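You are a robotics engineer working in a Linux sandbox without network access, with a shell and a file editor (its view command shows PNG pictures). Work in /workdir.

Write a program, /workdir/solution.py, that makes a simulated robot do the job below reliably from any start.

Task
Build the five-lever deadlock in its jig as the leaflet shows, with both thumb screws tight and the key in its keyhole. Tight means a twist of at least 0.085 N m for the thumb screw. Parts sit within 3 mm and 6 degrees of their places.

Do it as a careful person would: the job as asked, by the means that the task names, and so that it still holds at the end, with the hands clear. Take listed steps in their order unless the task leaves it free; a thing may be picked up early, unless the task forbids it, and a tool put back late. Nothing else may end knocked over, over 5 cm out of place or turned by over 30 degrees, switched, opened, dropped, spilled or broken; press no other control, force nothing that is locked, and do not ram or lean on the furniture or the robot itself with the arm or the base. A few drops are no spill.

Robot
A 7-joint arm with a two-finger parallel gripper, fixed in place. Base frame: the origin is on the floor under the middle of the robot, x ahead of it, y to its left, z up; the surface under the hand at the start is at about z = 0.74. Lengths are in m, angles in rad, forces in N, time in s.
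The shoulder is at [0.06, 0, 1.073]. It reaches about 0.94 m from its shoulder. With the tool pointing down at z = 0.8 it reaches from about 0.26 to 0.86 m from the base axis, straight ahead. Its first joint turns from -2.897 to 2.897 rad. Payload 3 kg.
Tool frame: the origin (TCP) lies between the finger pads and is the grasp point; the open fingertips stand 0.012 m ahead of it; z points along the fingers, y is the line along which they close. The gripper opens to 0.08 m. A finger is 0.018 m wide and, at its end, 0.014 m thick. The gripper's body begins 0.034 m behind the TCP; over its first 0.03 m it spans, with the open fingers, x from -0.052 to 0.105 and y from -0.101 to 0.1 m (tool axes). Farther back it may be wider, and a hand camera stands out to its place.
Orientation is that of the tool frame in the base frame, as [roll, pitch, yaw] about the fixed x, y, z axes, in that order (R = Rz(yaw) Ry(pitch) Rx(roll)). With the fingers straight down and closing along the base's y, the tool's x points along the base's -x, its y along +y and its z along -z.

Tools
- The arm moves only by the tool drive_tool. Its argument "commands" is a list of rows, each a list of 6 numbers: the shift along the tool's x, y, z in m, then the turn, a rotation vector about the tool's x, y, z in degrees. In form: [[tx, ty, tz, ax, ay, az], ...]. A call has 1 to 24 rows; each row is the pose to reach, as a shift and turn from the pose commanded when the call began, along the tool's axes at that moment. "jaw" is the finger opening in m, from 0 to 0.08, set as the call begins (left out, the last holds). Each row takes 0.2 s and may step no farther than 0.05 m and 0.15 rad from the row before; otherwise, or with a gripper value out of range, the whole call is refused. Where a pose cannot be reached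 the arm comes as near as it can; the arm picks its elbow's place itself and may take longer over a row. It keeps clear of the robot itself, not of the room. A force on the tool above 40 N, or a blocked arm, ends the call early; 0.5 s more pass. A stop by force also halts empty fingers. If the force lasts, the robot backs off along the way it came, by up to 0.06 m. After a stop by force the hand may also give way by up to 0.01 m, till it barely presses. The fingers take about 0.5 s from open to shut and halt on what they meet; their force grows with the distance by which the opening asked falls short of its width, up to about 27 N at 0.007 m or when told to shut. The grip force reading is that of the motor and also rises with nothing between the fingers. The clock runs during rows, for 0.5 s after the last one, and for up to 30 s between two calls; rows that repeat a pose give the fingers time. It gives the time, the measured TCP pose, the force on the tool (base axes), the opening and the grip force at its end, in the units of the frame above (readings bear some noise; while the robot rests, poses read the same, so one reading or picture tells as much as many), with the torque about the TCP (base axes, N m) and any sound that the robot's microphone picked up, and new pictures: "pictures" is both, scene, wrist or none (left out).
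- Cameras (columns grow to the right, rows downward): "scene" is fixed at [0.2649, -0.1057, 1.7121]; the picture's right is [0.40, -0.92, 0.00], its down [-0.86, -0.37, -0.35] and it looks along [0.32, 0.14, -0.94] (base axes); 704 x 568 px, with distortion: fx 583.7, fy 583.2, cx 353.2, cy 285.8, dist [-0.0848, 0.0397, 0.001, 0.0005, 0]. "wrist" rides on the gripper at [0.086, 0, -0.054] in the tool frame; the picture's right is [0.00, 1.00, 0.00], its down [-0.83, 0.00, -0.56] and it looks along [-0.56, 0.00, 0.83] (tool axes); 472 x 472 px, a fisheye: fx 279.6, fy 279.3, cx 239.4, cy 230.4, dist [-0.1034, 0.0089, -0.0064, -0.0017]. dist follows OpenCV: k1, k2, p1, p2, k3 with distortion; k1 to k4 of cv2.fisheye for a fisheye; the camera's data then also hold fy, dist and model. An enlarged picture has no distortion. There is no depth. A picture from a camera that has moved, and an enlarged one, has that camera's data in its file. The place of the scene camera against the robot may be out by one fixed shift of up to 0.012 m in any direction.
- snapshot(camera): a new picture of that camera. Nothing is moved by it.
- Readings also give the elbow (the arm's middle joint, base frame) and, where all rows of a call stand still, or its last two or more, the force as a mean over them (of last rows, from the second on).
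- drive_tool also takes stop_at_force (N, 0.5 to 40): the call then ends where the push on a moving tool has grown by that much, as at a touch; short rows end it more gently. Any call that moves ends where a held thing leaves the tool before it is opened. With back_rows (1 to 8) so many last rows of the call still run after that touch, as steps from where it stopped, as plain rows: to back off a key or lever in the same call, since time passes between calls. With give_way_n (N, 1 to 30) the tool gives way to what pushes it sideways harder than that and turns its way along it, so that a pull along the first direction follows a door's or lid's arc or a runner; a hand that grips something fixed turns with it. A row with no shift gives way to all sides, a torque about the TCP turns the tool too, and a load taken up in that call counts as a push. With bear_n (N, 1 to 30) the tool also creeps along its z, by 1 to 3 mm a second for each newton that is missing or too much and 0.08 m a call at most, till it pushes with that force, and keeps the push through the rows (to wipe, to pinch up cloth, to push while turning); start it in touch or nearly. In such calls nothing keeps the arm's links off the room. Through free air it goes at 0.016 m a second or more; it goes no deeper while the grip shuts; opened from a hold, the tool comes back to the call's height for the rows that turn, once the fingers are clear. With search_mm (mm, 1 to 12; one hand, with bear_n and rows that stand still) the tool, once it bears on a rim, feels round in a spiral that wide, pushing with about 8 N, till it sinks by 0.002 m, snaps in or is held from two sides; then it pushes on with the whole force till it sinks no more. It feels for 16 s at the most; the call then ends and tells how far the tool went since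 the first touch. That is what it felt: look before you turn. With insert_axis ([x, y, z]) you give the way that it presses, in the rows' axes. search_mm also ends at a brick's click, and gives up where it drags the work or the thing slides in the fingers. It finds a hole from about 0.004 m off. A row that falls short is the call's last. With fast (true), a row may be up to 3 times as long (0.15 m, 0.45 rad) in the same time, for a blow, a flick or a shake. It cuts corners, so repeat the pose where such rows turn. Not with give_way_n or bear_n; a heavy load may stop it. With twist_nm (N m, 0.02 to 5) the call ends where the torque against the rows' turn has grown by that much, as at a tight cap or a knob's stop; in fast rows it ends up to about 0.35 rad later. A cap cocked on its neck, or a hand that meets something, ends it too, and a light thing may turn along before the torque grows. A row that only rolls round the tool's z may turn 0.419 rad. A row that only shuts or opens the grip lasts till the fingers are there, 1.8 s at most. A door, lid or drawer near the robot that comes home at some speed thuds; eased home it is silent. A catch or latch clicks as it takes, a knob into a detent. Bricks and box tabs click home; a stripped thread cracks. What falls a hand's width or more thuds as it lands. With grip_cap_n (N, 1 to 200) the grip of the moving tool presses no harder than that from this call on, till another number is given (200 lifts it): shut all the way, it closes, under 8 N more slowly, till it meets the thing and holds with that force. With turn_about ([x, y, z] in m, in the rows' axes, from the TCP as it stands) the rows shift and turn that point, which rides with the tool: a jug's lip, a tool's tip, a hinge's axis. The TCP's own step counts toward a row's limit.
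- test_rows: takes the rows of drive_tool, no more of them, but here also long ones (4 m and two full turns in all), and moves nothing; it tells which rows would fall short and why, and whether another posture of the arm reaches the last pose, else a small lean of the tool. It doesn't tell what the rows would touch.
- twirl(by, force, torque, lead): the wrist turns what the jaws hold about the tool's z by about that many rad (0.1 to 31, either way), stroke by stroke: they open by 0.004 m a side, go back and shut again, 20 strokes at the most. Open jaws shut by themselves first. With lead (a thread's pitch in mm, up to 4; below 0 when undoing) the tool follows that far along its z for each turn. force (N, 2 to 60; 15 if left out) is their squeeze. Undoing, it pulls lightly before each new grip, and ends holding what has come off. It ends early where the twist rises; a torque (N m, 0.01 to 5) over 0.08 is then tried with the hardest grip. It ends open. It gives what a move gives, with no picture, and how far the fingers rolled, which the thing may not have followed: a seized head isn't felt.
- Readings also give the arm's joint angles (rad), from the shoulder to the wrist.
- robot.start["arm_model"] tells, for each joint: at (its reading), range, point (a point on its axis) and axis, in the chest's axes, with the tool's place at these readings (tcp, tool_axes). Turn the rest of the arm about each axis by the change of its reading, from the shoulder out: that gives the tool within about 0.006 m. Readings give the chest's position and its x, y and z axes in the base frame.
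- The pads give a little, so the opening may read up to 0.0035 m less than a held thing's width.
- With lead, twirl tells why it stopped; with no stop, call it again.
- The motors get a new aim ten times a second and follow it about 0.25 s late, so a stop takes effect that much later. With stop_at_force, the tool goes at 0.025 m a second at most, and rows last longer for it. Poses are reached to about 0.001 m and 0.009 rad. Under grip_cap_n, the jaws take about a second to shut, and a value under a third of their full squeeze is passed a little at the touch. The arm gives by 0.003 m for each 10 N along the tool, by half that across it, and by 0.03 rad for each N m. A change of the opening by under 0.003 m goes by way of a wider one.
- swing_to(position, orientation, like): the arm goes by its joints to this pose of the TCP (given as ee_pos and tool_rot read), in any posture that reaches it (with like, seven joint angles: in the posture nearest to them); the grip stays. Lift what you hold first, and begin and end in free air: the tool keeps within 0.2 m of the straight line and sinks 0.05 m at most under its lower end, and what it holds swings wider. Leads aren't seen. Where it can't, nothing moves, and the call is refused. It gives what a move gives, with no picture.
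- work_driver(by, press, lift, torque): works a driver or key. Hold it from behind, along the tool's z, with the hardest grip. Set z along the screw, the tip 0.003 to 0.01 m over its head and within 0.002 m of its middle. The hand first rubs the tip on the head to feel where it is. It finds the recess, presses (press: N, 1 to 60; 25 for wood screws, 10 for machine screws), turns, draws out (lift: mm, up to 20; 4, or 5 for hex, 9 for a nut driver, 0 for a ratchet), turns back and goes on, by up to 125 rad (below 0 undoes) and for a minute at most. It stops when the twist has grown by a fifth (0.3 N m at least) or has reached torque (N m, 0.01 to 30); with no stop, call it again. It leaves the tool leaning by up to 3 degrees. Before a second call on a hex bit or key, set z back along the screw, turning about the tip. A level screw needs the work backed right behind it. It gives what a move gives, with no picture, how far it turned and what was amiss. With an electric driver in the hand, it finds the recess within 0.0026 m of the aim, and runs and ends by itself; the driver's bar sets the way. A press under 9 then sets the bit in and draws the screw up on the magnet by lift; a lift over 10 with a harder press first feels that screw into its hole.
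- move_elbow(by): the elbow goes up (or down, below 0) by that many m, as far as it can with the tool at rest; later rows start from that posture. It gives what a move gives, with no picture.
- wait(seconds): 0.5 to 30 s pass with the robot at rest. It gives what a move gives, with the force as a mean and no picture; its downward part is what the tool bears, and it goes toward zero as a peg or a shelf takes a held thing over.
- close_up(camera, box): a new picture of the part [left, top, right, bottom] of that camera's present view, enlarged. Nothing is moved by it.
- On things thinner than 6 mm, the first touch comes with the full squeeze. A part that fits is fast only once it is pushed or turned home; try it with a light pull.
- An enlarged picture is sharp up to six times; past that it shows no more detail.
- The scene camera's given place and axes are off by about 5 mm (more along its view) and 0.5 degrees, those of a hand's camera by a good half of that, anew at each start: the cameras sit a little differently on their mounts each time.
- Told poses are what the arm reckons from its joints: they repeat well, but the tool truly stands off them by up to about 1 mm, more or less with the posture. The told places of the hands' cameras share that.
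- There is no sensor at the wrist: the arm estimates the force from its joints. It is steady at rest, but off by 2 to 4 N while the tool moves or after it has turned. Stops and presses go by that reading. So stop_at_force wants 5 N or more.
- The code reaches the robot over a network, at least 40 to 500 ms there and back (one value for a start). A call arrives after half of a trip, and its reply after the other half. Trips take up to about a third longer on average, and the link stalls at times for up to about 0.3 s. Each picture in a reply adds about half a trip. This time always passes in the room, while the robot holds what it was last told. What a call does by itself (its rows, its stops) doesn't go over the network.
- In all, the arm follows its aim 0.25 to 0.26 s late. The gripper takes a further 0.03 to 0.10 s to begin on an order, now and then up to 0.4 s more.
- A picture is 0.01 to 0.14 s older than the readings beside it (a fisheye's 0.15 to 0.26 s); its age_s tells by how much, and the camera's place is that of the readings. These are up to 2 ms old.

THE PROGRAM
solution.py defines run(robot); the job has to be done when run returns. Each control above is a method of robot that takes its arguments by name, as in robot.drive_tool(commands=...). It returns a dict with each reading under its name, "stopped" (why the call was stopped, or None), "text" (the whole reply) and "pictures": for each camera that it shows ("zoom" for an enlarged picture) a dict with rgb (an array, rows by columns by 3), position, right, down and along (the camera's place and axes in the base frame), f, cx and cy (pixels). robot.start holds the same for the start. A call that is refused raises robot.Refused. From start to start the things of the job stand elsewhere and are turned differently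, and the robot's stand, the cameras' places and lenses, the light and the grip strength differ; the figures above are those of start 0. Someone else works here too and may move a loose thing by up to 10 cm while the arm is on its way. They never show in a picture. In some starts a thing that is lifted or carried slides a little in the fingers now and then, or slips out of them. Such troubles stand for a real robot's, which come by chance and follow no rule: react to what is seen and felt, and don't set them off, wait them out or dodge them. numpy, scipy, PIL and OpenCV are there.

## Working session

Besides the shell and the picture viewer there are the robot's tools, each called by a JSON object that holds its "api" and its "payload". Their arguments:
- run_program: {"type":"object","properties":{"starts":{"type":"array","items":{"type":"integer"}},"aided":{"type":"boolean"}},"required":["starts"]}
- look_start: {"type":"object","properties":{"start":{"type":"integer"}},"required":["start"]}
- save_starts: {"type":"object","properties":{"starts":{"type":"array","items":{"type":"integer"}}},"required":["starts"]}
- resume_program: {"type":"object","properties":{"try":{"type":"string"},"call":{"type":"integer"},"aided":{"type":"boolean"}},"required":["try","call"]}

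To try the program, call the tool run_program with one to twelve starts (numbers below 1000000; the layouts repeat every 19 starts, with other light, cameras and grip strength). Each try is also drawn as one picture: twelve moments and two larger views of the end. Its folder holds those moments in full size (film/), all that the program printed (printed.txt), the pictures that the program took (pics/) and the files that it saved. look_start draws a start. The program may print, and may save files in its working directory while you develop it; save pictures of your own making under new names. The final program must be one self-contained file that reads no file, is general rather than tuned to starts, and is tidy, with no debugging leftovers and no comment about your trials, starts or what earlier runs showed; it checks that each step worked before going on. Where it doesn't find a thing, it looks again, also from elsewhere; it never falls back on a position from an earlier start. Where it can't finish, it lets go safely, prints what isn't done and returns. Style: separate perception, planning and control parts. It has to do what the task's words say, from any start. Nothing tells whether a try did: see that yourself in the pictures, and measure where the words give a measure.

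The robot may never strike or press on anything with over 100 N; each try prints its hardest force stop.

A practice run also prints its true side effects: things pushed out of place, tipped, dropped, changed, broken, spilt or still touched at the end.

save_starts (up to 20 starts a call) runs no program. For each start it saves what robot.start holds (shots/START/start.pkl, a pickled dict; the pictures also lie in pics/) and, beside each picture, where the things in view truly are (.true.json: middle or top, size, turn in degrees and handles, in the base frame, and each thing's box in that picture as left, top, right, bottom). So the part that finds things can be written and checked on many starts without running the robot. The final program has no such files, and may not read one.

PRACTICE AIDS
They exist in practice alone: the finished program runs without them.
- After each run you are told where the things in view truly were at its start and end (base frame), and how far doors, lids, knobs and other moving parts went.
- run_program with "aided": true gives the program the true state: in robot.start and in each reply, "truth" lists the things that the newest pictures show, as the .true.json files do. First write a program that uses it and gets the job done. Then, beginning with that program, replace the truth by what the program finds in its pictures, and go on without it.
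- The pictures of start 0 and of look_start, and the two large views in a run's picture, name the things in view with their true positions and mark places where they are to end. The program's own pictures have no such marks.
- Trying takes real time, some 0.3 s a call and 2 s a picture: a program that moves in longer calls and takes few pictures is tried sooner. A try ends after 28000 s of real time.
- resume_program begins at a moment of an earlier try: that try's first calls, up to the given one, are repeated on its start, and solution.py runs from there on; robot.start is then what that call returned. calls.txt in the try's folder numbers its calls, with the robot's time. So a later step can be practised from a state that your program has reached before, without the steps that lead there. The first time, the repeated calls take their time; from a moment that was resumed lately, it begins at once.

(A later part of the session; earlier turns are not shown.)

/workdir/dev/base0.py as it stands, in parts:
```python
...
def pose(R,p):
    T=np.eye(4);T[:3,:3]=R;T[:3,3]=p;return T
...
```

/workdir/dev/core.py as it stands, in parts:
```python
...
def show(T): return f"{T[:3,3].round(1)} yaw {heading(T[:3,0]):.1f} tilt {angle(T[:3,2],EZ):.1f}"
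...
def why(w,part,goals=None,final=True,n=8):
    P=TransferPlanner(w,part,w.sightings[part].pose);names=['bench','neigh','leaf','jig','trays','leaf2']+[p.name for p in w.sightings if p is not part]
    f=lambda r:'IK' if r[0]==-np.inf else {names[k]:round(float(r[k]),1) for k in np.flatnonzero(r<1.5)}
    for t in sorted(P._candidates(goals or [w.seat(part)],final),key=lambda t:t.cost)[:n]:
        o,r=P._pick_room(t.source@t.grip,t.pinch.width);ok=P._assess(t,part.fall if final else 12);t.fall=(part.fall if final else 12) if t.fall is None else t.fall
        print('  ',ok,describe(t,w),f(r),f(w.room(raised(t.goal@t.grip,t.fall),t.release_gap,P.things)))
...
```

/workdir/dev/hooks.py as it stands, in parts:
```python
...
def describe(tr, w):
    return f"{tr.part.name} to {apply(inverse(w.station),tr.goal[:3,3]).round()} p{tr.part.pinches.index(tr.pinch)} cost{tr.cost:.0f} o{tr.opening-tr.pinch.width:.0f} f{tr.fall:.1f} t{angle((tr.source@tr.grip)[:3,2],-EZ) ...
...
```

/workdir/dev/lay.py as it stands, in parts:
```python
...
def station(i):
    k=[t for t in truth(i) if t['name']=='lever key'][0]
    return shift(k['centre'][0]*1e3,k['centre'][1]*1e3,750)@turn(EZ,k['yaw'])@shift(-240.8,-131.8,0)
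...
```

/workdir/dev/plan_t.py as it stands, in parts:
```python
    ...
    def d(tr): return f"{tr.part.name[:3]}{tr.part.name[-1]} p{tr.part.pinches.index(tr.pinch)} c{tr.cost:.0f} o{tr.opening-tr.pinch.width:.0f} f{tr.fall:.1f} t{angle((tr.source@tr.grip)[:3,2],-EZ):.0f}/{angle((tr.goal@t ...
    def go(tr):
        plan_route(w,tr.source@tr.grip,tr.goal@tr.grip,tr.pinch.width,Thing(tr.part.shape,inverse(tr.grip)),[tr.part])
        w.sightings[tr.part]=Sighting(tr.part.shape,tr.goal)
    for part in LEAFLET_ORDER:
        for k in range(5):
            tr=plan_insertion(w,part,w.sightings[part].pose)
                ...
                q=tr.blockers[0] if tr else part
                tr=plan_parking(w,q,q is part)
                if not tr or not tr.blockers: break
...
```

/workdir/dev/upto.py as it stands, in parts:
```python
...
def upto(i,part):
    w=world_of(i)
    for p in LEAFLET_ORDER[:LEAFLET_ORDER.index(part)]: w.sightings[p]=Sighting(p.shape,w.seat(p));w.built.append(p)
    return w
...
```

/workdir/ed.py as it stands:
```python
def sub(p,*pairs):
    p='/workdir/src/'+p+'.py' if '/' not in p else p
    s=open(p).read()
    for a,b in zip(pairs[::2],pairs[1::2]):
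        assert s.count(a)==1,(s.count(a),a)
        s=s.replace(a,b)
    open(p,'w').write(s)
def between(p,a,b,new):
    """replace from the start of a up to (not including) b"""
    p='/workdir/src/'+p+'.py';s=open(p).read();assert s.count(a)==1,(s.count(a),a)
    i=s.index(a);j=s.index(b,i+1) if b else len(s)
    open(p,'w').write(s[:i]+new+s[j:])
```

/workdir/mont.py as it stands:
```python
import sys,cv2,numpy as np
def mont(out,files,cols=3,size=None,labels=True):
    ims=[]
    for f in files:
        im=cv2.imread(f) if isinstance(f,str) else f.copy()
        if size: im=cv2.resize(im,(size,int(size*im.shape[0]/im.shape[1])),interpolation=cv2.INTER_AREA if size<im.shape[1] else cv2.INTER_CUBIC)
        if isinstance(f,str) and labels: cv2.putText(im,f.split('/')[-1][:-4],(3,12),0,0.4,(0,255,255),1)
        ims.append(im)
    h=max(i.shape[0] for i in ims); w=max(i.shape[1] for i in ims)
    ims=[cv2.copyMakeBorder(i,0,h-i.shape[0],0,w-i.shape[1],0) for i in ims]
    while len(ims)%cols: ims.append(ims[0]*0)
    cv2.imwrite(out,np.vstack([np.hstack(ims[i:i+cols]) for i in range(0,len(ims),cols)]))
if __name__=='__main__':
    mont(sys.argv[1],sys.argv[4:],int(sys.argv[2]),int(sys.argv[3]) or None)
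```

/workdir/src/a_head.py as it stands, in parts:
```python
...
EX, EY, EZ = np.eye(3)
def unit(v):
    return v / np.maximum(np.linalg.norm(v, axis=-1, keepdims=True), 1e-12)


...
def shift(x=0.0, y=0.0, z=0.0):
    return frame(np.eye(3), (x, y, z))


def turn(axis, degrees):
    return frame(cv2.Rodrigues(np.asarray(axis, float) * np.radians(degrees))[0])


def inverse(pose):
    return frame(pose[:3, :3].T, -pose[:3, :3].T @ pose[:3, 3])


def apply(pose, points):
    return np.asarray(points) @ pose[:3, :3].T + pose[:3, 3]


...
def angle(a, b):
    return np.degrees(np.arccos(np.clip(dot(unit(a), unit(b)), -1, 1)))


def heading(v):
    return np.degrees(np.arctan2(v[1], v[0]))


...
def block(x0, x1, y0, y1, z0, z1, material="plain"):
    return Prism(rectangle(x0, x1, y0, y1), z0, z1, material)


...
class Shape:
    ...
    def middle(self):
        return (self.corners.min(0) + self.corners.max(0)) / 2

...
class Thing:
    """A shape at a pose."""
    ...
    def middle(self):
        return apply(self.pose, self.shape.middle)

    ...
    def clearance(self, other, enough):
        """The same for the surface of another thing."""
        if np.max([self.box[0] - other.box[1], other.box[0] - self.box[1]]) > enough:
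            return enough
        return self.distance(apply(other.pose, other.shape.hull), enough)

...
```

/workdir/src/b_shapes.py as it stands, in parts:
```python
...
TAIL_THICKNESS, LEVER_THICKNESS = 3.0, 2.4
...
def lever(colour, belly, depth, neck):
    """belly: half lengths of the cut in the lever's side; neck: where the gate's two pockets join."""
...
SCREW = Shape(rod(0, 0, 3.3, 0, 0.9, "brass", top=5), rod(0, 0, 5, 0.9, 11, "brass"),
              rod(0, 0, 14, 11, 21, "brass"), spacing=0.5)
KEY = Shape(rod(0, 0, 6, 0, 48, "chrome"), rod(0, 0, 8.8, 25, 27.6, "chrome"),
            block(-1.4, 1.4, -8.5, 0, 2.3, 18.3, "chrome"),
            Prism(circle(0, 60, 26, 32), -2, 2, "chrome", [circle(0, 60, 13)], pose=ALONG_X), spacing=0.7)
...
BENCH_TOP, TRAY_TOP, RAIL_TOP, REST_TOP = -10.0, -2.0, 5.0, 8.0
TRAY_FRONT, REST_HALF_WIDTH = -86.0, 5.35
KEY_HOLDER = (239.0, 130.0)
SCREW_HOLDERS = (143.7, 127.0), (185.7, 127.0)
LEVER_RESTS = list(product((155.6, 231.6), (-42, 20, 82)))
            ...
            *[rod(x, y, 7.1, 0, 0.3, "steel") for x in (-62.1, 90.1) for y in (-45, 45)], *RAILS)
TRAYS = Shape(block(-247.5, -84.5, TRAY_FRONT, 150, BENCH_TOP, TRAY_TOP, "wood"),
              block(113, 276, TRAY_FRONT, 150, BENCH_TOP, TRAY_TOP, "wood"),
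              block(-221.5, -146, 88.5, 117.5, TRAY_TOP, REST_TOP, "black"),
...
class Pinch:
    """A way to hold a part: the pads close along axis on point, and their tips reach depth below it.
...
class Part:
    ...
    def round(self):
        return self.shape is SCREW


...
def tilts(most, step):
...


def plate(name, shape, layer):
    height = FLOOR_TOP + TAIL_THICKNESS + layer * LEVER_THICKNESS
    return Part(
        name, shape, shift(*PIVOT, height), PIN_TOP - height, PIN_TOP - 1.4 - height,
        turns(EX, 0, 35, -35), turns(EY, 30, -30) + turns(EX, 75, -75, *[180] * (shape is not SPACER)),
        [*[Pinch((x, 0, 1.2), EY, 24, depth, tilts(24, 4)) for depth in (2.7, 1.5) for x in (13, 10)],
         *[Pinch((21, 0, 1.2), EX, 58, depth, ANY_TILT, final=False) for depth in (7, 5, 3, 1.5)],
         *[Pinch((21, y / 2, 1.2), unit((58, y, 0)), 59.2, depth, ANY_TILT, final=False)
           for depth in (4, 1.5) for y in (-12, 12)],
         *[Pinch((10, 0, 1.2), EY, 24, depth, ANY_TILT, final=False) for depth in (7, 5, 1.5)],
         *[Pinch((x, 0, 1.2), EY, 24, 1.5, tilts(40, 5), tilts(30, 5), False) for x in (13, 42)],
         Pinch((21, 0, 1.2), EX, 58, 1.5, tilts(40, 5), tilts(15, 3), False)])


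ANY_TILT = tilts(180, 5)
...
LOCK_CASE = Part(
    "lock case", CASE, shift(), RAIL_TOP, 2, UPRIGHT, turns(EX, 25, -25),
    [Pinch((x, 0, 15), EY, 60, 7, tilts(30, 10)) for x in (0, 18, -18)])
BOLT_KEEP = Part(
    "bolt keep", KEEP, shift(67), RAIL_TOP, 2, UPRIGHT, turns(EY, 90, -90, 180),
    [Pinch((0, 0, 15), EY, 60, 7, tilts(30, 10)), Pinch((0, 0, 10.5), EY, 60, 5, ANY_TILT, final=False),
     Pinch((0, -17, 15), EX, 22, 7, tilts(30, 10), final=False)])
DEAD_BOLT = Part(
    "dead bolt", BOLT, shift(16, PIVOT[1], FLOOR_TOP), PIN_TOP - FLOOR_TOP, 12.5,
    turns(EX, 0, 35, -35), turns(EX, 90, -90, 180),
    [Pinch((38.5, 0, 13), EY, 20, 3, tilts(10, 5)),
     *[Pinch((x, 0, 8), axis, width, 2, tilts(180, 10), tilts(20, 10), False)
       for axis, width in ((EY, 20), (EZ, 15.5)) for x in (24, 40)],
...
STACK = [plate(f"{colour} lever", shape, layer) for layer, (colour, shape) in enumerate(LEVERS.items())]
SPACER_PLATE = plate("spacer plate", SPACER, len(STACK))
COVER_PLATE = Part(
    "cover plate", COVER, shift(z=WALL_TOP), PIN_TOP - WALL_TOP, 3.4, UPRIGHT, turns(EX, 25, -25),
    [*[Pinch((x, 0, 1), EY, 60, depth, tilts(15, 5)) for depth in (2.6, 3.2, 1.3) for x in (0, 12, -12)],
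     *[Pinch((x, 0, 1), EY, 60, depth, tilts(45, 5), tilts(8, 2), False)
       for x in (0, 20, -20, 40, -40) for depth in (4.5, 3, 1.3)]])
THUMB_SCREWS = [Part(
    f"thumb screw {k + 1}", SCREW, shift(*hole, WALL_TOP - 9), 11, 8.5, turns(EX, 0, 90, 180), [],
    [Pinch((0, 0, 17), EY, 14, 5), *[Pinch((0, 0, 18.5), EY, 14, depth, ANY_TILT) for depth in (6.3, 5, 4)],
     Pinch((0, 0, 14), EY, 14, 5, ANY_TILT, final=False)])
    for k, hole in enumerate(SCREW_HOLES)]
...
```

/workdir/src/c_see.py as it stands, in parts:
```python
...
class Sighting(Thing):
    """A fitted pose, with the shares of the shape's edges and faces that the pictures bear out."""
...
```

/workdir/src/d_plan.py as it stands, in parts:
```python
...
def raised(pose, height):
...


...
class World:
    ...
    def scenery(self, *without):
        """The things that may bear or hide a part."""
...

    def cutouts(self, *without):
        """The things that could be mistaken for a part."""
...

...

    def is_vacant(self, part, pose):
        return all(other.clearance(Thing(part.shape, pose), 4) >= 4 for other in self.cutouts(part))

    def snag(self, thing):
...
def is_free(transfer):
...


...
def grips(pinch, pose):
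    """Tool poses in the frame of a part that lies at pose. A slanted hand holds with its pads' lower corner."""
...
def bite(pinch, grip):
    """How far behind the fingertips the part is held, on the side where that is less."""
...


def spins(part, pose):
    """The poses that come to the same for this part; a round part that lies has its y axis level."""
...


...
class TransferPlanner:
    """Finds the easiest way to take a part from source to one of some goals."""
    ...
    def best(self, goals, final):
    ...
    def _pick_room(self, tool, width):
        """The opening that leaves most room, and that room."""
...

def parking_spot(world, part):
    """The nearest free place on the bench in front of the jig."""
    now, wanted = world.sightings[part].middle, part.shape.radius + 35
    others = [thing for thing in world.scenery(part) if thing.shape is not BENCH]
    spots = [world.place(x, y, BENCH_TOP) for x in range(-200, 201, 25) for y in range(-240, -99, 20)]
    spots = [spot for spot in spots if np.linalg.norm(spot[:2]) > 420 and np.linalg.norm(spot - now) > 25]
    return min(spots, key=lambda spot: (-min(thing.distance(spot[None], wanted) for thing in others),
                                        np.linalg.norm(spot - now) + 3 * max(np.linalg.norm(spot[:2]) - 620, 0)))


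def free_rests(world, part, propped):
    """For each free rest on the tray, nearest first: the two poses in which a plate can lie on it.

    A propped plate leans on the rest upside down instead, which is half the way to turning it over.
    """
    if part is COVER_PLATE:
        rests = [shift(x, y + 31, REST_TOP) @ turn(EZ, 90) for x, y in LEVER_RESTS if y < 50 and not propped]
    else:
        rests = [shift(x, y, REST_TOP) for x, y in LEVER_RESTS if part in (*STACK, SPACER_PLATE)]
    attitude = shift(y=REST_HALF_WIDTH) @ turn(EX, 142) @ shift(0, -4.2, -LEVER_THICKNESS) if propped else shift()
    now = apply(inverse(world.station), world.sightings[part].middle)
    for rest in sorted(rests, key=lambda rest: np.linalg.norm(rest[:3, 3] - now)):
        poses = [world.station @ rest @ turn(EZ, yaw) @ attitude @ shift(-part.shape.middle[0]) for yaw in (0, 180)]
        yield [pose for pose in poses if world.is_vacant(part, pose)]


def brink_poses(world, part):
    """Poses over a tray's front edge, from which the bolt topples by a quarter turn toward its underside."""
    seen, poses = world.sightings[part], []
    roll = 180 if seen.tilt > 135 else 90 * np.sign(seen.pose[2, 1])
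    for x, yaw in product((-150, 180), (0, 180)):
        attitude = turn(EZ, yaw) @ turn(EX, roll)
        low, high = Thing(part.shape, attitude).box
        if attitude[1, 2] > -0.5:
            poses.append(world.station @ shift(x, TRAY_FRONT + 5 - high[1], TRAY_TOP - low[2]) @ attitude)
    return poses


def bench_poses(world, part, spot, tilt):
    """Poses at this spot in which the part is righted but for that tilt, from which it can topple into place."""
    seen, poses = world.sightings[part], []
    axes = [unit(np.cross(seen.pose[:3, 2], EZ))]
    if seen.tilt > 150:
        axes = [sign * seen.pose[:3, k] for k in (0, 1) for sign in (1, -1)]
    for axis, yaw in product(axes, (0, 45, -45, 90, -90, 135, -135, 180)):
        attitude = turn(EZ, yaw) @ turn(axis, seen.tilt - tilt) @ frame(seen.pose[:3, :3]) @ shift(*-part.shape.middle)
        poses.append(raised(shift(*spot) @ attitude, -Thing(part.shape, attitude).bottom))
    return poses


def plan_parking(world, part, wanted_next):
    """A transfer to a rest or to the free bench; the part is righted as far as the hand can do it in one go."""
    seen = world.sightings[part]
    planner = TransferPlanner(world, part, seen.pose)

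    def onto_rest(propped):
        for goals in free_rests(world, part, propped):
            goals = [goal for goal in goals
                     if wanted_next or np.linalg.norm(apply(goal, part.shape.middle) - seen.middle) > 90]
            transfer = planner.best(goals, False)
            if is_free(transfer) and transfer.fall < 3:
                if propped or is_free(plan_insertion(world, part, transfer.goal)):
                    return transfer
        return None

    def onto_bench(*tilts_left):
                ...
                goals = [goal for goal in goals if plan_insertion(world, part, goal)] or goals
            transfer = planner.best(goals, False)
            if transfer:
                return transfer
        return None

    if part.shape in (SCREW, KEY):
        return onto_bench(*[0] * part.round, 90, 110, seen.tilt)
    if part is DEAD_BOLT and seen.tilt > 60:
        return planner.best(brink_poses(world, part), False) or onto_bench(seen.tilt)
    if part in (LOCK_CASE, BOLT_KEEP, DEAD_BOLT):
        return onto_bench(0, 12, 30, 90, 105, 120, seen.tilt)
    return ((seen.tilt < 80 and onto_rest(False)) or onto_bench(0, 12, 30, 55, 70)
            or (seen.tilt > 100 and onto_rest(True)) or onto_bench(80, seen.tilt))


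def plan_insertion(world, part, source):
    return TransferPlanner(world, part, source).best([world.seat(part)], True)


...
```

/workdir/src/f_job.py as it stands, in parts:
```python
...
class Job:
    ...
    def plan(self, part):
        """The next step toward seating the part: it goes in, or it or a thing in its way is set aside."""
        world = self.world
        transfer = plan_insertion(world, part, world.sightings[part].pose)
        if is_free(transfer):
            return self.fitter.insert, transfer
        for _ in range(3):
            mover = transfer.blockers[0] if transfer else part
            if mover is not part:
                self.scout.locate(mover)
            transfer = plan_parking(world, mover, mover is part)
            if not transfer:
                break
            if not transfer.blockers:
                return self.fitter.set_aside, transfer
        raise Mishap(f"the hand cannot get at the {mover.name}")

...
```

```bash
cd /workdir && cat > /tmp/e.py <<'E'
from ed import *
between('d_plan','def free_rests','def brink_poses','''def free_rests(world, part):
    """For each rest on the tray: the free poses in which a plate can lie on it."""
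    if part is COVER_PLATE:
        rests = [shift(x, y + 31, REST_TOP) @ turn(EZ, 90) for x, y in LEVER_RESTS if y < 50]
    else:
        rests = [shift(x, y, REST_TOP) for x, y in LEVER_RESTS]
    return [world.vacant(part, [rest @ turn(EZ, yaw) @ shift(-part.shape.middle[0]) for yaw in (0, 180)])
            for rest in rests]


def free_props(world, lever):
    """The same for a lever that leans upside down on a rest or a tray's corner, half the way to being turned over."""
    def leaning(height):
        slope = np.degrees(np.arcsin(height / 16.2))
        return turn(EX, 180 - slope) @ shift(-lever.shape.middle[0], -4.2, -LEVER_THICKNESS)

    props = [[shift(x, y, REST_TOP) @ turn(EZ, yaw) @ shift(y=REST_HALF_WIDTH) @ leaning(REST_TOP - TRAY_TOP)
              for yaw in (0, 180)] for x, y in LEVER_RESTS]
    props += [[shift(x, TRAY_FRONT, TRAY_TOP) @ turn(EZ, 180 + side * yaw) @ leaning(TRAY_TOP - BENCH_TOP)
               for yaw in (30, 45, 60)] for span in TRAY_SPANS for x, side in zip(span, (-1, 1))]
    return [world.vacant(lever, poses) for poses in props]


''')
sub('d_plan','''    def onto_rest(propped):
        for goals in free_rests(world, part, propped):
            goals = [goal for goal in goals
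                     if wanted_next or np.linalg.norm(apply(goal, part.shape.middle) - seen.middle) > 90]
            transfer = planner.best(goals, False)
            if is_free(transfer) and transfer.fall < 3:
                if propped or is_free(plan_insertion(world, part, transfer.goal)):
                    return transfer
        return None
''','''    def way_to(goals):
        return np.linalg.norm(apply(goals[0], part.shape.middle) - seen.middle)

    def onto_nearest(places):
        for goals in sorted(filter(None, places), key=way_to):
            transfer = planner.best(goals, False) if wanted_next or way_to(goals) > 90 else None
            if is_free(transfer) and transfer.fall < 3:
                if seen.tilt > 90 or is_free(plan_insertion(world, part, transfer.goal)):
                    return transfer
        return None
''','''    return ((seen.tilt < 80 and onto_rest(False)) or onto_bench(0, 12, 30, 55, 70)
            or (seen.tilt > 100 and onto_rest(True)) or onto_bench(80, seen.tilt))
''','''    if seen.tilt < 100:
        return onto_nearest(free_rests(world, part)) or onto_bench(0, 12, 30, 55, 70)
    return onto_bench(55, 70, 78) or onto_nearest(free_props(world, part)) or onto_bench(180, seen.tilt)
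''','onto_bench(0, 12, 30, 90, 105, 120, seen.tilt)','onto_bench(0, 20, 35, 90, 110, 120, seen.tilt)',
'''    def is_vacant(self, part, pose):
        return all(other.clearance(Thing(part.shape, pose), 4) >= 4 for other in self.cutouts(part))
''','''    def vacant(self, part, poses):
        """Those of these poses in the station at which the part would meet no other."""
        things = [Thing(part.shape, self.station @ pose) for pose in poses]
        return [thing.pose for thing in things if all(other.clearance(thing, 4) >= 4 for other in self.cutouts(part))]
''')
sub('b_shapes','''TRAY_FRONT, REST_HALF_WIDTH = -86.0, 5.35
''','''TRAY_SPANS, TRAY_FRONT, REST_HALF_WIDTH = ((-247.5, -84.5), (113.0, 276.0)), -86.0, 5.35
''','''block(-247.5, -84.5, TRAY_FRONT, 150, BENCH_TOP, TRAY_TOP, "wood"),
              block(113, 276, TRAY_FRONT, 150, BENCH_TOP, TRAY_TOP, "wood"),''','''*[block(*span, TRAY_FRONT, 150, BENCH_TOP, TRAY_TOP, "wood") for span in TRAY_SPANS],''')
E
PYTHONPATH=. python /tmp/e.py; cd dev; python - <<'E'
s=open('t.py').read()
open('play.py','w').write(s[:s.index("if sys.argv[1]")])
E
cat > t.py <<'E'
from play import *
rng=np.random.default_rng(int(sys.argv[1]))
for i in range(int(sys.argv[1]),19,2):
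    p=STACK[rng.integers(5)];w=upto(i,p)
    while 1:
        x,y=rng.uniform(120,270),rng.uniform(-75,110);att=turn(EZ,rng.normal()*30)@turn(EX,180)
        t=Thing(p.shape,w.station@shift(x,y,1)@att@shift(*-p.shape.middle))
        if min(o.clearance(t,1) for o in w.scenery(p))>=1: break
    print(i,end=' ');put(w,p,round(x),round(y),-2,att)
E
(python t.py 0 > /tmp/a.txt 2>&1 &  python t.py 1 > /tmp/b.txt 2>&1; wait); cat /tmp/a.txt /tmp/b.txt | sed -E 's/ +/ /g; s/(red|white|blue|black|green) lever to//'
```

```text
0 green lever 160 -67 180
 PARK  [135. -32. 7.] p7 cost25 o14 f0.0 t0/38 y3/0 tilt 142 5s
 PARK  [ 135. -175. 1.] p5 cost17 o14 f8.8 t22/50 y-0/45 tilt 70 2s
 INS  [-26. 6. 15.] p2 cost14 o14 f7.4 t0/0 y-45/-90 1s
2 black lever 125 60 180
 PARK  [253. 72. 7.] p7 cost34 o5 f0.0 t0/38 y-22/180 tilt 142 6s
 PARK  [253. 72. 7.] p5 cost19 o5 f0.0 t18/18 y0/0 tilt 142 4s
 PARK  [253. 72. 7.] p5 cost19 o5 f0.0 t18/18 y0/0 tilt 142 4s
 PARK  [253. 72. 7.] p5 cost19 o5 f0.0 t18/18 y0/0 tilt 142 4s
 PARK  [253. 72. 7.] p5 cost19 o5 f0.0 t18/18 y0/0 tilt 142 4s
4 red lever 201 -20 180
 FAIL 7s
6 green lever 218 52 180
 PARK  [ -46. -156. -7.] p10 cost26 o14 f1.6 t0/0 y5/5 tilt 180 9s
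 PARK  [135. -32. 7.] p7 cost25 o14 f0.0 t0/38 y-6/0 tilt 142 6s
 PARK  [ -40. -175. 1.] p5 cost17 o14 f8.8 t22/50 y-0/45 tilt 70 3s
 INS  [-26. 6. 15.] p2 cost14 o14 f7.6 t0/0 y135/90 1s
8 green lever 209 -12 180
 PARK  [211. -32. 7.] p7 cost25 o14 f0.0 t0/38 y8/-0 tilt 142 5s
 PARK  [ 185. -175. 1.] p5 cost17 o14 f8.7 t22/50 y0/45 tilt 70 2s
 INS  [-26. 6. 15.] p2 cost14 o14 f7.4 t0/0 y135/90 1s
10 red lever 136 41 180
 FAIL 7s
12 blue lever 265 -72 180
 PARK  [135. -32. 7.] p5 cost21 o14 f0.8 t20/18 y-133/180 tilt 142 6s
 PARK  [ 135. -175. 1.] p9 cost24 o14 f11.9 t19/56 y-8/43 tilt 70 3s
 INS  [-26. 6. 10.] p2 cost16 o14 f12.2 t0/0 y-45/-90 1s
14 blue lever 267 102 180
 FAIL 6s
16 blue lever 260 -68 180
 PARK  [253. 72. 7.] p7 cost29 o14 f0.0 t0/38 y19/180 tilt 142 6s
 PARK  [253. 72. 7.] p5 cost16 o14 f0.0 t18/18 y0/0 tilt 142 5s
 PARK  [253. 72. 7.] p5 cost16 o14 f0.0 t18/18 y0/0 tilt 142 4s
 PARK  [253. 72. 7.] p5 cost16 o14 f0.0 t18/18 y0/0 tilt 142 4s
 PARK  [253. 72. 7.] p5 cost16 o14 f0.0 t18/18 y0/0 tilt 142 4s
18 green lever 212 -70 180
 PARK  [ 181. -152. -7.] p10 cost26 o5 f1.6 t0/0 y-6/-6 tilt 180 8s
 PARK  [211. -32. 7.] p7 cost25 o14 f0.0 t0/38 y-17/-0 tilt 142 5s
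 PARK  [ 185. -175. 1.] p5 cost18 o14 f8.8 t22/50 y0/45 tilt 70 2s
 INS  [-26. 6. 15.] p2 cost14 o14 f7.4 t0/0 y-45/-90 1s
1 blue lever 238 -19 180
 PARK  [253. 72. 7.] p7 cost30 o14 f0.0 t0/38 y18/180 tilt 142 6s
 PARK  [253. 72. 7.] p5 cost22 o5 f0.0 t23/23 y180/180 tilt 142 4s
 PARK  [253. 72. 7.] p5 cost22 o5 f0.0 t23/23 y180/180 tilt 142 4s
 PARK  [253. 72. 7.] p5 cost22 o5 f0.0 t23/23 y180/180 tilt 142 4s
 PARK  [253. 72. 7.] p5 cost22 o5 f0.0 t23/23 y180/180 tilt 142 4s
3 blue lever 144 104 180
 FAIL 7s
5 white lever 258 -68 180
 FAIL 7s
7 red lever 179 -74 180
 PARK  [ 154. -155. -7.] p7 cost24 o14 f1.6 t0/0 y-8/-8 tilt 180 8s
 PARK  [-241. -107. -2.] p11 cost28 o14 f2.3 t0/30 y-19/108 tilt 150 6s
 PARK  [-206. -180. 2.] p9 cost27 o9 f7.7 t22/53 y111/72 tilt 78 8s
 INS  [-26. 6. 6.] p2 cost19 o14 f17.0 t0/0 y-15/-90 1s
9 blue lever 136 42 180
 PARK  [ 109. -174. -7.] p14 cost72 o14 f1.6 t0/0 y-89/-44 ['green lever', 'spacer plate'] tilt 180 7s
 PARK  [-241. -107. -2.] p11 cost28 o14 f2.3 t0/30 y34/108 tilt 150 6s
 PARK  [-206. -180. 2.] p9 cost27 o9 f7.7 t22/53 y111/72 tilt 78 9s
 PARK  [-163. -177. -10.] p2 cost11 o14 f1.7 t0/0 y-15/30 tilt 0 10s
 PARK  [-188. -177. -10.] p2 cost11 o14 f1.7 t0/0 y30/30 tilt 0 11s
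11 blue lever 250 42 180
 FAIL 7s
13 white lever 238 -20 180
 PARK  [-236. -104. -2.] p11 cost27 o14 f1.7 t0/30 y-19/123 tilt 150 7s
 PARK  [-201. -181. 2.] p9 cost27 o9 f7.7 t22/53 y126/87 tilt 78 7s
 PARK  [-159. -173. -10.] p2 cost11 o14 f1.7 t0/0 y0/45 tilt 0 9s
 PARK  [-184. -173. -10.] p2 cost11 o14 f1.7 t0/0 y45/45 tilt 0 9s
 PARK  [-159. -173. -10.] p2 cost11 o14 f1.7 t0/0 y45/45 tilt 0 9s
15 white lever 180 -20 180
 FAIL 10s
17 green lever 198 -18 180
 PARK  [211. -32. 7.] p7 cost25 o14 f0.0 t0/38 y7/0 tilt 142 5s
 PARK  [ 185. -175. 1.] p5 cost18 o14 f8.8 t22/50 y-0/45 tilt 70 3s
 INS  [-26. 6. 15.] p2 cost14 o14 f7.4 t0/0 y-45/-90 1s
```

```bash
cd /workdir/runs && for d in 014_start22 017_start22 019_start0 019_start1 020_start1 020_start12; do echo == $d; grep -Ev "survey|hover|gripped|in hand|STOPPED" $d/notes.txt | grep -B2 -A3 "MISHAP.*left the tool" | cut -c1-110 | sed -E 's/^[0-9]+ c[0-9]+ //; s/MISHAP.*/DROP/'; done
```

```text
== 014_start22
inspect white lever e0.84 f0.94 [135.3 -40.7 8.8] y0.9 t0.7
PLAN white lever to [-26. 6. 8.] p0 cost8 o14 f15.5 t1/0 y91/90
DROP
inspect white lever e0.10 f0.00 [46.6 -11.2 -2.7] y-0.1 t0.3
around white lever e0.72 f0.92 [105.4 -44.7 -5.1] y20.2 t22.1
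inspect white lever e0.85 f0.94 [105.4 -45.2 -4.2] y20.2 t22.3
== 017_start22
inspect cover plate e0.85 f0.99 [-184.2 101.8 8.3] y0.0 t0.1
PLAN cover plate to [-0. -0. 21.] p0 cost2 o14 f0.0 t0/0 y90/90
DROP
inspect cover plate e0.87 f0.98 [-149.8 77.4 6.2] y0.1 t14.9
== 019_start0
inspect lock case e0.67 f0.98 [-7.1 -166.3 -10.1] y-175.0 t0.2
PLAN lock case to [0. 0. 0.] p0 cost3 o14 f0.0 t0/0 y-85/90
DROP
inspect lock case e0.66 f0.98 [-7.5 -165.7 -9.9] y-175.1 t0.1
PLAN lock case to [0. 0. 0.] p0 cost3 o14 f0.0 t0/0 y95/-90
base e0.47 f0.53 d[0.6 0.4 -0.][0. -0. 0.]
== 019_start1
inspect lock case e0.66 f0.88 [-91.3 -186.7 -9.4] y-154.0 t0.1
PLAN lock case to [-0. 0. 0.] p0 cost3 o14 f0.0 t0/0 y-64/90
DROP
inspect lock case e0.68 f0.89 [-91.3 -186.8 -9.3] y-153.9 t0.2
PLAN lock case to [-0. 0. 0.] p0 cost3 o14 f0.0 t10/10 y-64/90
base e0.60 f0.91 d[0.6 -0.2 -0.3][0. 0. -0.3]
--
inspect black lever e0.78 f0.95 [208. -51.8 5.7] y-0.1 t38.1
PLAN black lever to [179. -202. -10.] p5 cost14 o9 f1.9 t28/10 y-0/-0
DROP
inspect black lever e0.04 f0.00 [209.1 -50.1 7.] y0.1 t34.4
around black lever e0.54 f0.71 [230.1 -130.7 -6.3] y134.1 t170.3
inspect black lever e0.80 f0.95 [230. -130.2 -8.] y129.5 t9.9
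--
inspect spacer plate e0.88 f0.99 [133.3 65.3 3.3] y-1.0 t23.3
PLAN spacer plate to [29. -120. -10.] p5 cost13 o14 f1.5 t18/5 y-1/-0
DROP
inspect spacer plate e0.72 f0.96 [127.7 61.7 -1.8] y-1.4 t0.8
PLAN spacer plate to [29. -120. -10.] p5 cost15 o14 f1.7 t11/10 y-1/-0
inspect spacer plate e0.69 f0.91 [28.6 -117.2 -10.] y-2.7 t1.0
== 020_start1
inspect lock case e0.67 f0.89 [-91.4 -186.7 -9.6] y-154.0 t0.2
PLAN lock case to [-0. 0. 0.] p0 cost3 o14 f0.0 t0/0 y-64/90
DROP
inspect lock case e0.68 f0.98 [-90.9 -190. -9.7] y-150.8 t0.1
PLAN lock case to [-0. 0. 0.] p0 cost3 o14 f0.0 t10/10 y-61/90
base e0.61 f0.90 d[0.5 -0. -0.1][0. 0. -0.2]
--
inspect bolt keep e0.66 f0.76 [50.9 109.6 -10.1] y140.7 t0.2
PLAN bolt keep to [67. 0. -0.] p0 cost3 o14 f0.0 t0/0 y51/-90
DROP
inspect bolt keep e0.64 f0.80 [55.5 85.3 -10.] y112.8 t0.3
PLAN bolt keep to [67. 0. -0.] p0 cost3 o14 f0.0 t0/0 y23/-90
base e0.58 f0.33 d[0.7 -0.1 -0.1][0. 0. -0.1]
--
inspect black lever e0.75 f0.94 [207.5 -51.5 4.9] y-0.2 t37.9
PLAN black lever to [211. -42. 8.] p5 cost10 o9 f0.0 t23/15 y-0/-0
DROP
inspect black lever e0.06 f0.04 [206.2 -46. 4.4] y-6.9 t18.5
around black lever e0.74 f1.00 [212.4 -77.2 -0.2] y8.0 t178.7
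inspect black lever e0.80 f1.00 [212.3 -77. 0.4] y8.1 t179.4
== 020_start12
inspect thumb screw 1 e0.54 f0.96 [61.3 150.8 -3.] y-43.2 t91.5
PLAN thumb screw 1 to [-42. 22. 12.] p3 cost26 o14 f8.0 t47/45 y137/29
DROP
inspect thumb screw 1 e0.00 f0.00 [9.7 82.5 -3.6] y-35.1 t49.2
around thumb screw 1 e0.54 f0.79 [-27.3 157.6 -3.4] y-31.7 t93.4
inspect thumb screw 1 e0.49 f0.93 [-27.4 156.3 -5.3] y-29.3 t82.8
```

```bash
cd /workdir/dev && python - <<'E'
import re
s=open('core.py').read()
s=s.replace("names=['bench','neigh','leaf','jig','trays','leaf2']","names=['neigh/own','leaf','bench','jig','trays','leaf2']")
open('core.py','w').write(s)
E
cat > t2.py <<'E'
from play import *
for i,p in ((13,STACK[1]),(9,STACK[2])):
    w=upto(i,p);print(show(w.station),show(inverse(w.station)@w.leaflet.pose),[(q.name[:3],show(inverse(w.station)@w.sightings[q].pose)) for q in (*STACK,SPACER_PLATE) if q not in w.built])
    tr=plan_insertion(w,p,w.sightings[p].pose);print(tr and describe(tr,w))
    w.sightings[p]=Sighting(p.shape,w.station@shift(-160,-175,-10)@turn(EZ,-45));why(w,p,n=3)
    P=TransferPlanner(w,p,w.sightings[p].pose)
    for g in free_rests(w,p):
        if g:
            tr=P.best(g,False);print(tr and describe(tr,w),[(t:=plan_insertion(w,p,x)) and describe(t,w) for x in g])
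E
python t2.py
```

```text
[606.8 132.7 749.6] yaw -89.9 tilt 0.0 [-11.5 221.1 -10. ] yaw 2.6 tilt 0.0 [('whi', '[134.3 -42.4   8.4] yaw -0.1 tilt 0.5'), ('blu', '[210.2  81.8   8.6] yaw -0.1 tilt 0.4'), ('bla', '[210.1 -42.3   8.5] yaw -0.0 tilt 0.3'), ('gre', '[134.6  11.    6.1] yaw -0.1 tilt 38.3'), ('spa', '[129.3  75.8   8.6] yaw 11.9 tilt 0.7')]
white lever to [-26.   6.   8.] p0 cost31 o14 f15.8 t4/4 y90/90 ['thumb screw 2']
   False white lever to [-26.   6.   8.] p0 cost0 o14 f0.0 t0/0 y45/90  {'bench': 0.7} {'jig': 1.4, 'lock case': -1.2, 'thumb screw 2': -1.8}
   False white lever to [-26.   6.   8.] p0 cost0 o14 f0.0 t4/4 y45/90  {'bench': 0.7} {'jig': 1.4, 'lock case': -1.2, 'thumb screw 2': -1.7}
   False white lever to [-26.   6.   8.] p0 cost0 o14 f0.0 t4/4 y45/90  {'bench': 0.7} {'jig': 1.4, 'lock case': -1.2, 'thumb screw 2': -1.4}
white lever to [135. -42.   8.] p2 cost9 o14 f0.0 t0/0 y45/90  ["white lever to [-26.   6.   8.] p0 cost31 o14 f15.8 t4/4 y90/90 ['thumb screw 2']", "white lever to [-26.   6.   8.] p0 cost31 o14 f15.8 t4/4 y-90/90 ['thumb screw 2']"]
white lever to [253.  20.   8.] p10 cost23 o14 f0.0 t0/0 y123/-12  ["white lever to [-26.   6.   8.] p0 cost33 o14 f15.8 t24/24 y90/90 ['thumb screw 2']", None]
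[440.  487.6 750.2] yaw -44.9 tilt 0.0 [-69.8 229.3 -10. ] yaw -1.7 tilt 0.0 [('blu', '[210.2  82.1   8.8] yaw -0.0 tilt 0.1'), ('bla', '[210.2 -42.2   8.9] yaw -0.0 tilt 0.4'), ('gre', '[132.1  16.1   9.8] yaw -11.6 tilt 27.8'), ('spa', '[134.2  82.    9.1] yaw 0.1 tilt 0.7')]
blue lever to [-26.   6.  10.] p0 cost35 o5 f13.4 t24/24 y90/90 ['thumb screw 2']
   False blue lever to [-26.   6.  10.] p0 cost0 o14 f0.0 t0/0 y45/90  {'bench': 0.7} {'lock case': -1.2, 'thumb screw 2': -1.8}
   False blue lever to [-26.   6.  10.] p0 cost0 o14 f0.0 t4/4 y45/90  {'bench': 0.7} {'lock case': -1.2, 'thumb screw 2': -1.8}
   False blue lever to [-26.   6.  10.] p0 cost0 o14 f0.0 t4/4 y45/90  {'bench': 0.7} {'lock case': -1.2, 'thumb screw 2': -1.8}
blue lever to [135. -42.   8.] p2 cost9 o14 f0.0 t0/0 y45/90  ["blue lever to [-26.   6.  10.] p0 cost30 o14 f13.6 t8/8 y90/90 ['thumb screw 2']", "blue lever to [-26.   6.  10.] p0 cost30 o14 f13.6 t8/8 y-90/90 ['thumb screw 2']"]
blue lever to [253.  20.   8.] p10 cost22 o14 f0.0 t0/0 y123/-12  ["blue lever to [-26.   6.  10.] p0 cost32 o14 f13.4 t24/24 y90/90 ['thumb screw 2']", None]
blue lever to [253.  82.   8.] p16 cost29 o14 f1.6 t0/0 y45/-90  ["blue lever to [-26.   6.  10.] p0 cost35 o5 f13.4 t24/24 y90/90 ['thumb screw 2']", None]
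```

```bash
cd /workdir && cat > /tmp/e.py <<'E'
from ed import *
between('d_plan','def plan_parking','def plan_insertion','''class ParkingPlanner:
    """Finds a transfer to a rest or to the free bench; the part is righted as far as the hand can do it in one go."""

    TOPPLING_TILTS = 55, 70, 78

    def __init__(self, world, part, source):
        self.world, self.part, self.seen = world, part, Thing(part.shape, source)
        self.planner = TransferPlanner(world, part, source)

    def best(self, wanted_next):
        world, part, tilt = self.world, self.part, self.seen.tilt
        if part.shape in (SCREW, KEY):
            return self._onto_bench(*[0] * part.round, 90, 110, tilt, insertable=wanted_next)
        if part is DEAD_BOLT and tilt > 60:
            return self.planner.best(brink_poses(world, self.seen), False) or self._onto_bench(tilt)
        if part in (LOCK_CASE, BOLT_KEEP, DEAD_BOLT):
            return self._onto_bench(0, 20, 35, 90, 110, 120, tilt)
        if tilt < 100:
            return (self._onto_nearest(free_rests(world, part), self._goes_in_from, 0 if wanted_next else 90)
                    or self._onto_bench(0, 12, 30, *self.TOPPLING_TILTS))
        return (self._onto_bench(*self.TOPPLING_TILTS)
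                or self._onto_nearest(free_props(world, part), self._turns_over_from) or self._onto_bench(180, tilt))

    def _goes_in_from(self, pose):
        return is_free(plan_insertion(self.world, self.part, pose))

    def _turns_over_from(self, pose):
        return ParkingPlanner(self.world, self.part, pose)._onto_bench(*self.TOPPLING_TILTS[1:])

    def _onto_nearest(self, places, leads_on, least_way=0):
        def way_to(goals):
            return np.linalg.norm(apply(goals[0], self.part.shape.middle) - self.seen.middle)

        for goals in sorted(filter(None, places), key=way_to):
            transfer = self.planner.best(goals, False) if way_to(goals) >= least_way else None
            if is_free(transfer) and transfer.fall < 3 and leads_on(transfer.goal):
                return transfer
        return None

    def _onto_bench(self, *tilts_left, insertable=False):
        spot = parking_spot(self.world, self.part, self.seen.middle)
        for tilt in (tilt for tilt in tilts_left if tilt < self.seen.tilt + 15):
            goals = bench_poses(self.seen, spot, tilt)
            if insertable and tilt == 90:
                goals = [goal for goal in goals if plan_insertion(self.world, self.part, goal)] or goals
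            transfer = self.planner.best(goals, False)
            if transfer:
                return transfer
        return None


''')
sub('d_plan','def parking_spot(world, part):\n    """The nearest free place on the bench in front of the jig."""\n    now, wanted = world.sightings[part].middle, part.shape.radius + 35',
'def parking_spot(world, part, now):\n    """The free place on the bench in front of the jig that is nearest to where the part is now."""\n    wanted = part.shape.radius + 35',
'def bench_poses(world, part, spot, tilt):','def bench_poses(seen, spot, tilt):',
'''    seen, poses = world.sightings[part], []
    axes = [unit(np.cross(seen.pose[:3, 2], EZ))]''','''    axes, poses = [unit(np.cross(seen.pose[:3, 2], EZ))], []''',
'''shift(*-part.shape.middle)
        poses.append(raised(shift(*spot) @ attitude, -Thing(part.shape, attitude).bottom))''','''shift(*-seen.shape.middle)
        poses.append(raised(shift(*spot) @ attitude, -Thing(seen.shape, attitude).bottom))''',
'def brink_poses(world, part):','def brink_poses(world, seen):','''    seen, poses = world.sightings[part], []
    roll = 180 if seen.tilt > 135 else 90 * np.sign(seen.pose[2, 1])''','''    roll, poses = 180 if seen.tilt > 135 else 90 * np.sign(seen.pose[2, 1]), []''','Thing(part.shape, attitude).box','Thing(seen.shape, attitude).box')
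sub('f_job','plan_parking(world, mover, mover is part)','ParkingPlanner(world, mover, world.sightings[mover].pose).best(mover is part)')
sub('b_shapes','''         *[Pinch((10, 0, 1.2), EY, 24, depth, ANY_TILT''','''         *[Pinch((21, y, 1.2), turn(EZ, yaw)[:3, 0], 58.4, depth, tilts(180, 15), final=False)
           for depth in (4, 1.5) for y, yaw in ((-5, 0), (5, 0), (-4.5, -25), (4.5, 25))],
         *[Pinch((10, 0, 1.2), EY, 24, depth, ANY_TILT''')
sub('dev/plan_t.py','plan_parking(w,q,q is part)','ParkingPlanner(w,q,w.sightings[q].pose).best(q is part)')
E
PYTHONPATH=. python /tmp/e.py; cd dev; python - <<'E'
s=open('play.py').read()
i=s.index("    for k in range(5)");j=s.index("        if part is DEAD_BOLT")
s=s[:i]+'''    job=NS(world=w,scout=NS(locate=lambda p:0),fitter=NS(insert='INS',set_aside='PARK'));want=part
    for k in range(8):
        t=time.time()
        try: a,tr=Job.plan(job,want)
        except Mishap as e: print(' FAIL',e);return False
        part=tr.part;g=Sighting(part.shape,tr.goal);d=describe(tr,w).split(']')[1].split()
        print(' |',a,part.name[:3],d[0],d[3],d[4],f'>{g.tilt:.0f} {time.time()-t:.0f}s',end='\\n' if a=='INS' else '',flush=True)
        if a=='INS': return True
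'''+s[j:]
s=s.replace("round(w.sightings[part].tilt));play(w,part)","round(heading(att[:3,0])),round(w.sightings[part].tilt),end='');return play(w,part)").replace("def put","    print(' LOOP')\ndef put")
open('play.py','w').write(s)
E
(python t.py 0 > /tmp/a.txt 2>&1 &  python t.py 1 > /tmp/b.txt 2>&1; wait); cat /tmp/a.txt /tmp/b.txt
```

```text
0 green lever 160 -67 3 180 | PARK gre p17 f0.0 t0/38 >142 8s | PARK gre p5 f8.8 t22/50 >70 3s | INS gre p2 f7.4 t0/0 >0 1s
2 black lever 125 60 -22 180 | PARK bla p16 f2.7 t0/38 >142 14s | PARK bla p5 f8.8 t22/50 >70 3s | INS bla p2 f9.8 t0/0 >0 1s
4 red lever 201 -20 31 180 FAIL the hand cannot get at the red lever
6 green lever 218 52 -6 180 | PARK gre p17 f0.0 t0/38 >142 10s | PARK gre p5 f8.8 t22/50 >70 3s | INS gre p2 f7.6 t0/0 >0 1s
8 green lever 209 -12 8 180 | PARK gre p17 f0.0 t0/38 >142 8s | PARK gre p5 f8.7 t22/50 >70 3s | INS gre p2 f7.4 t0/0 >0 1s
10 red lever 136 41 21 180 FAIL the hand cannot get at the red lever
12 blue lever 265 -72 47 180 | PARK blu p5 f0.8 t20/18 >142 12s | PARK blu p9 f11.9 t19/56 >70 3s | INS blu p2 f12.2 t0/0 >0 1s
14 blue lever 267 102 7 180 FAIL the hand cannot get at the blue lever
16 blue lever 260 -68 19 180 | PARK blu p7 f0.0 t0/38 >142 10s | PARK blu p13 f9.3 t7/57 >78 3s FAIL the hand cannot get at the thumb screw 2
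18 green lever 212 -70 -17 180 | PARK gre p17 f0.0 t0/38 >142 8s | PARK gre p5 f8.8 t22/50 >70 3s | INS gre p2 f7.4 t0/0 >0 1s
1 blue lever 238 -19 18 180 | PARK blu p7 f0.0 t0/30 >150 34s | PARK blu p5 f5.9 t25/48 >137 24s | PARK blu p12 f10.0 t47/35 >55 3s | INS blu p2 f12.2 t0/0 >0 1s
3 blue lever 144 104 -4 180 FAIL the hand cannot get at the blue lever
5 white lever 258 -68 -15 180 | PARK whi p18 f1.6 t0/0 >180 9s | PARK whi p7 f1.6 t0/0 >180 9s | PARK whi p7 f1.6 t0/0 >180 9s | PARK whi p7 f1.6 t0/0 >180 9s | PARK whi p7 f1.6 t0/0 >180 9s | PARK whi p7 f1.5 t0/1 >179 9s | PARK whi p7 f1.5 t1/1 >179 10s | PARK whi p7 f0.0 t4/25 >150 26s LOOP
7 red lever 179 -74 -8 180 | PARK red p17 f1.6 t0/0 >180 10s | PARK red p7 f1.6 t0/0 >180 9s | PARK red p7 f1.6 t0/0 >180 9s | PARK red p7 f1.6 t0/0 >180 9s | PARK red p7 f1.6 t0/0 >180 8s | PARK red p7 f1.5 t0/1 >179 9s | PARK red p7 f1.4 t1/2 >178 9s | PARK red p17 f1.0 t2/3 >177 9s LOOP
9 blue lever 136 42 1 180 | PARK gre p9 f7.5 t3/25 >0 22s | PARK spa p0 f2.9 t4/4 >0 14s | PARK blu p22 f1.6 t0/0 >180 10s | PARK blu p17 f0.0 t0/38 >142 10s | PARK blu p5 f8.8 t22/50 >70 3s FAIL the hand cannot get at the thumb screw 2
11 blue lever 250 42 20 180 | PARK blu p19 f1.6 t0/0 >180 8s | PARK blu p11 f1.7 t0/30 >150 31s | PARK blu p5 f12.0 t20/53 >137 24s | PARK blu p12 f10.0 t47/35 >55 3s | INS blu p2 f12.2 t0/0 >0 1s
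13 white lever 238 -20 -7 180 | PARK whi p11 f1.7 t0/30 >150 18s | PARK whi p9 f7.7 t22/53 >78 9s | PARK thu p0 f0.0 t1/0 >0 23s | INS whi p2 f14.6 t0/0 >0 1s
15 white lever 180 -20 -32 180 | PARK bla p0 f2.9 t0/0 >0 12s | PARK whi p18 f1.6 t0/0 >180 11s | PARK whi p17 f0.0 t0/38 >142 10s | PARK whi p5 f10.4 t22/50 >70 3s | PARK thu p1 f0.0 t24/25 >0 38s | INS whi p2 f14.6 t0/0 >0 1s
17 green lever 198 -18 7 180 | PARK gre p7 f0.0 t0/38 >142 10s | PARK gre p5 f8.8 t22/50 >70 4s | INS gre p2 f7.4 t0/0 >0 1s
```

```bash
cd /workdir/dev && cat >> play.py <<'E'
def picks(w,p,n=3):
    P=TransferPlanner(w,p,w.sightings[p].pose);names=['neigh/own','leaf','bench','jig','trays','leaf2']+[q.name for q in w.sightings if q is not p];R=[]
    for k,pinch in enumerate(p.pinches):
      for src in spins(p,P.source):
        for g in grips(pinch,src):
            if bite(pinch,g)<1: continue
            o,r=P._pick_room(src@g,pinch.width)
            if r[0]>-99:R.append((round(float(r[P.fixed].min()),1),k,round(angle((src@g)[:3,2],-EZ)),str({names[j]:round(float(r[j]),1) for j in np.flatnonzero(r<1.5)})))
    for r in sorted(R)[-n:]: print('    ',r)
def lay(w,part,x,y,z,att):
    p=w.station@shift(x,y)@att@shift(*-part.shape.middle);w.sightings[part]=Sighting(part.shape,raised(p,w.station[2,3]+z-Thing(part.shape,p).bottom))
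E
cat > t2.py <<'E'
from play import *
for i,k,x,y,a in ((4,0,201,-20,31),(10,0,136,41,21),(14,2,267,102,7),(3,2,144,104,-4)):
    p=STACK[k];w=upto(i,p);lay(w,p,x,y,-2,turn(EZ,a)@turn(EX,180));print(i,show(inverse(w.station)@w.leaflet.pose));picks(w,p)
for i in (9,16):
    w=upto(i,STACK[2]);p=THUMB_SCREWS[1];print(i,show(inverse(w.station)@w.sightings[p].pose),show(inverse(w.station)@w.leaflet.pose));picks(w,p)
E
python t2.py
```

```text
4 [-73.4 182.5 -10. ] yaw -3.4 tilt 0.0
     (0.6, 19, 0, "{'trays': 0.6, 'white lever': -0.8, 'black lever': -0.0}")
     (0.6, 19, 0, "{'trays': 0.6, 'white lever': -1.0, 'black lever': -0.0}")
     (0.6, 19, 0, "{'trays': 0.6, 'white lever': -1.0, 'black lever': -0.0}")
10 [-80.8 230.5 -10. ] yaw 0.4 tilt 0.0
     (-0.0, 19, 0, "{'jig': -0.0, 'green lever': 0.8}")
     (-0.0, 19, 0, "{'jig': -0.0, 'green lever': 0.8}")
     (-0.0, 19, 0, "{'jig': -0.0, 'green lever': 0.8}")
14 [ 98.9 203.  -10. ] yaw 2.5 tilt 0.0
     (-3.5, 20, 40, "{'trays': -3.5, 'spacer plate': 0.6, 'key': -3.4}")
     (-3.4, 21, 5, "{'trays': -2.6, 'key': -3.4}")
     (-2.6, 15, 45, "{'neigh/own': 1.2, 'trays': -2.6}")
3 [ 81.1 194.4 -10. ] yaw -3.0 tilt 0.0
     (0.9, 11, 0, "{'trays': 0.9, 'spacer plate': -0.7}")
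     (0.9, 11, 0, "{'trays': 0.9, 'spacer plate': -1.1}")
     (0.9, 11, 0, "{'trays': 0.9, 'spacer plate': -1.1}")
9 [-21.3  15.8   0.6] yaw 98.5 tilt 0.4 [-69.8 229.3 -10. ] yaw -1.7 tilt 0.0
     (0.9, 3, 30, "{'lock case': 0.9}")
     (1.1, 3, 30, "{'lock case': 1.1}")
     (1.1, 3, 30, "{'lock case': 1.1}")
16 [29.8 14.1  0.1] yaw 24.4 tilt 1.2 [-13.7 227.2 -10. ] yaw 1.4 tilt 0.0
     (-0.5, 3, 19, "{'lock case': -0.5, 'dead bolt': -0.2}")
     (-0.5, 3, 24, "{'lock case': -0.5, 'dead bolt': -0.0}")
     (-0.5, 3, 24, "{'lock case': -0.5, 'dead bolt': -0.0}")
```

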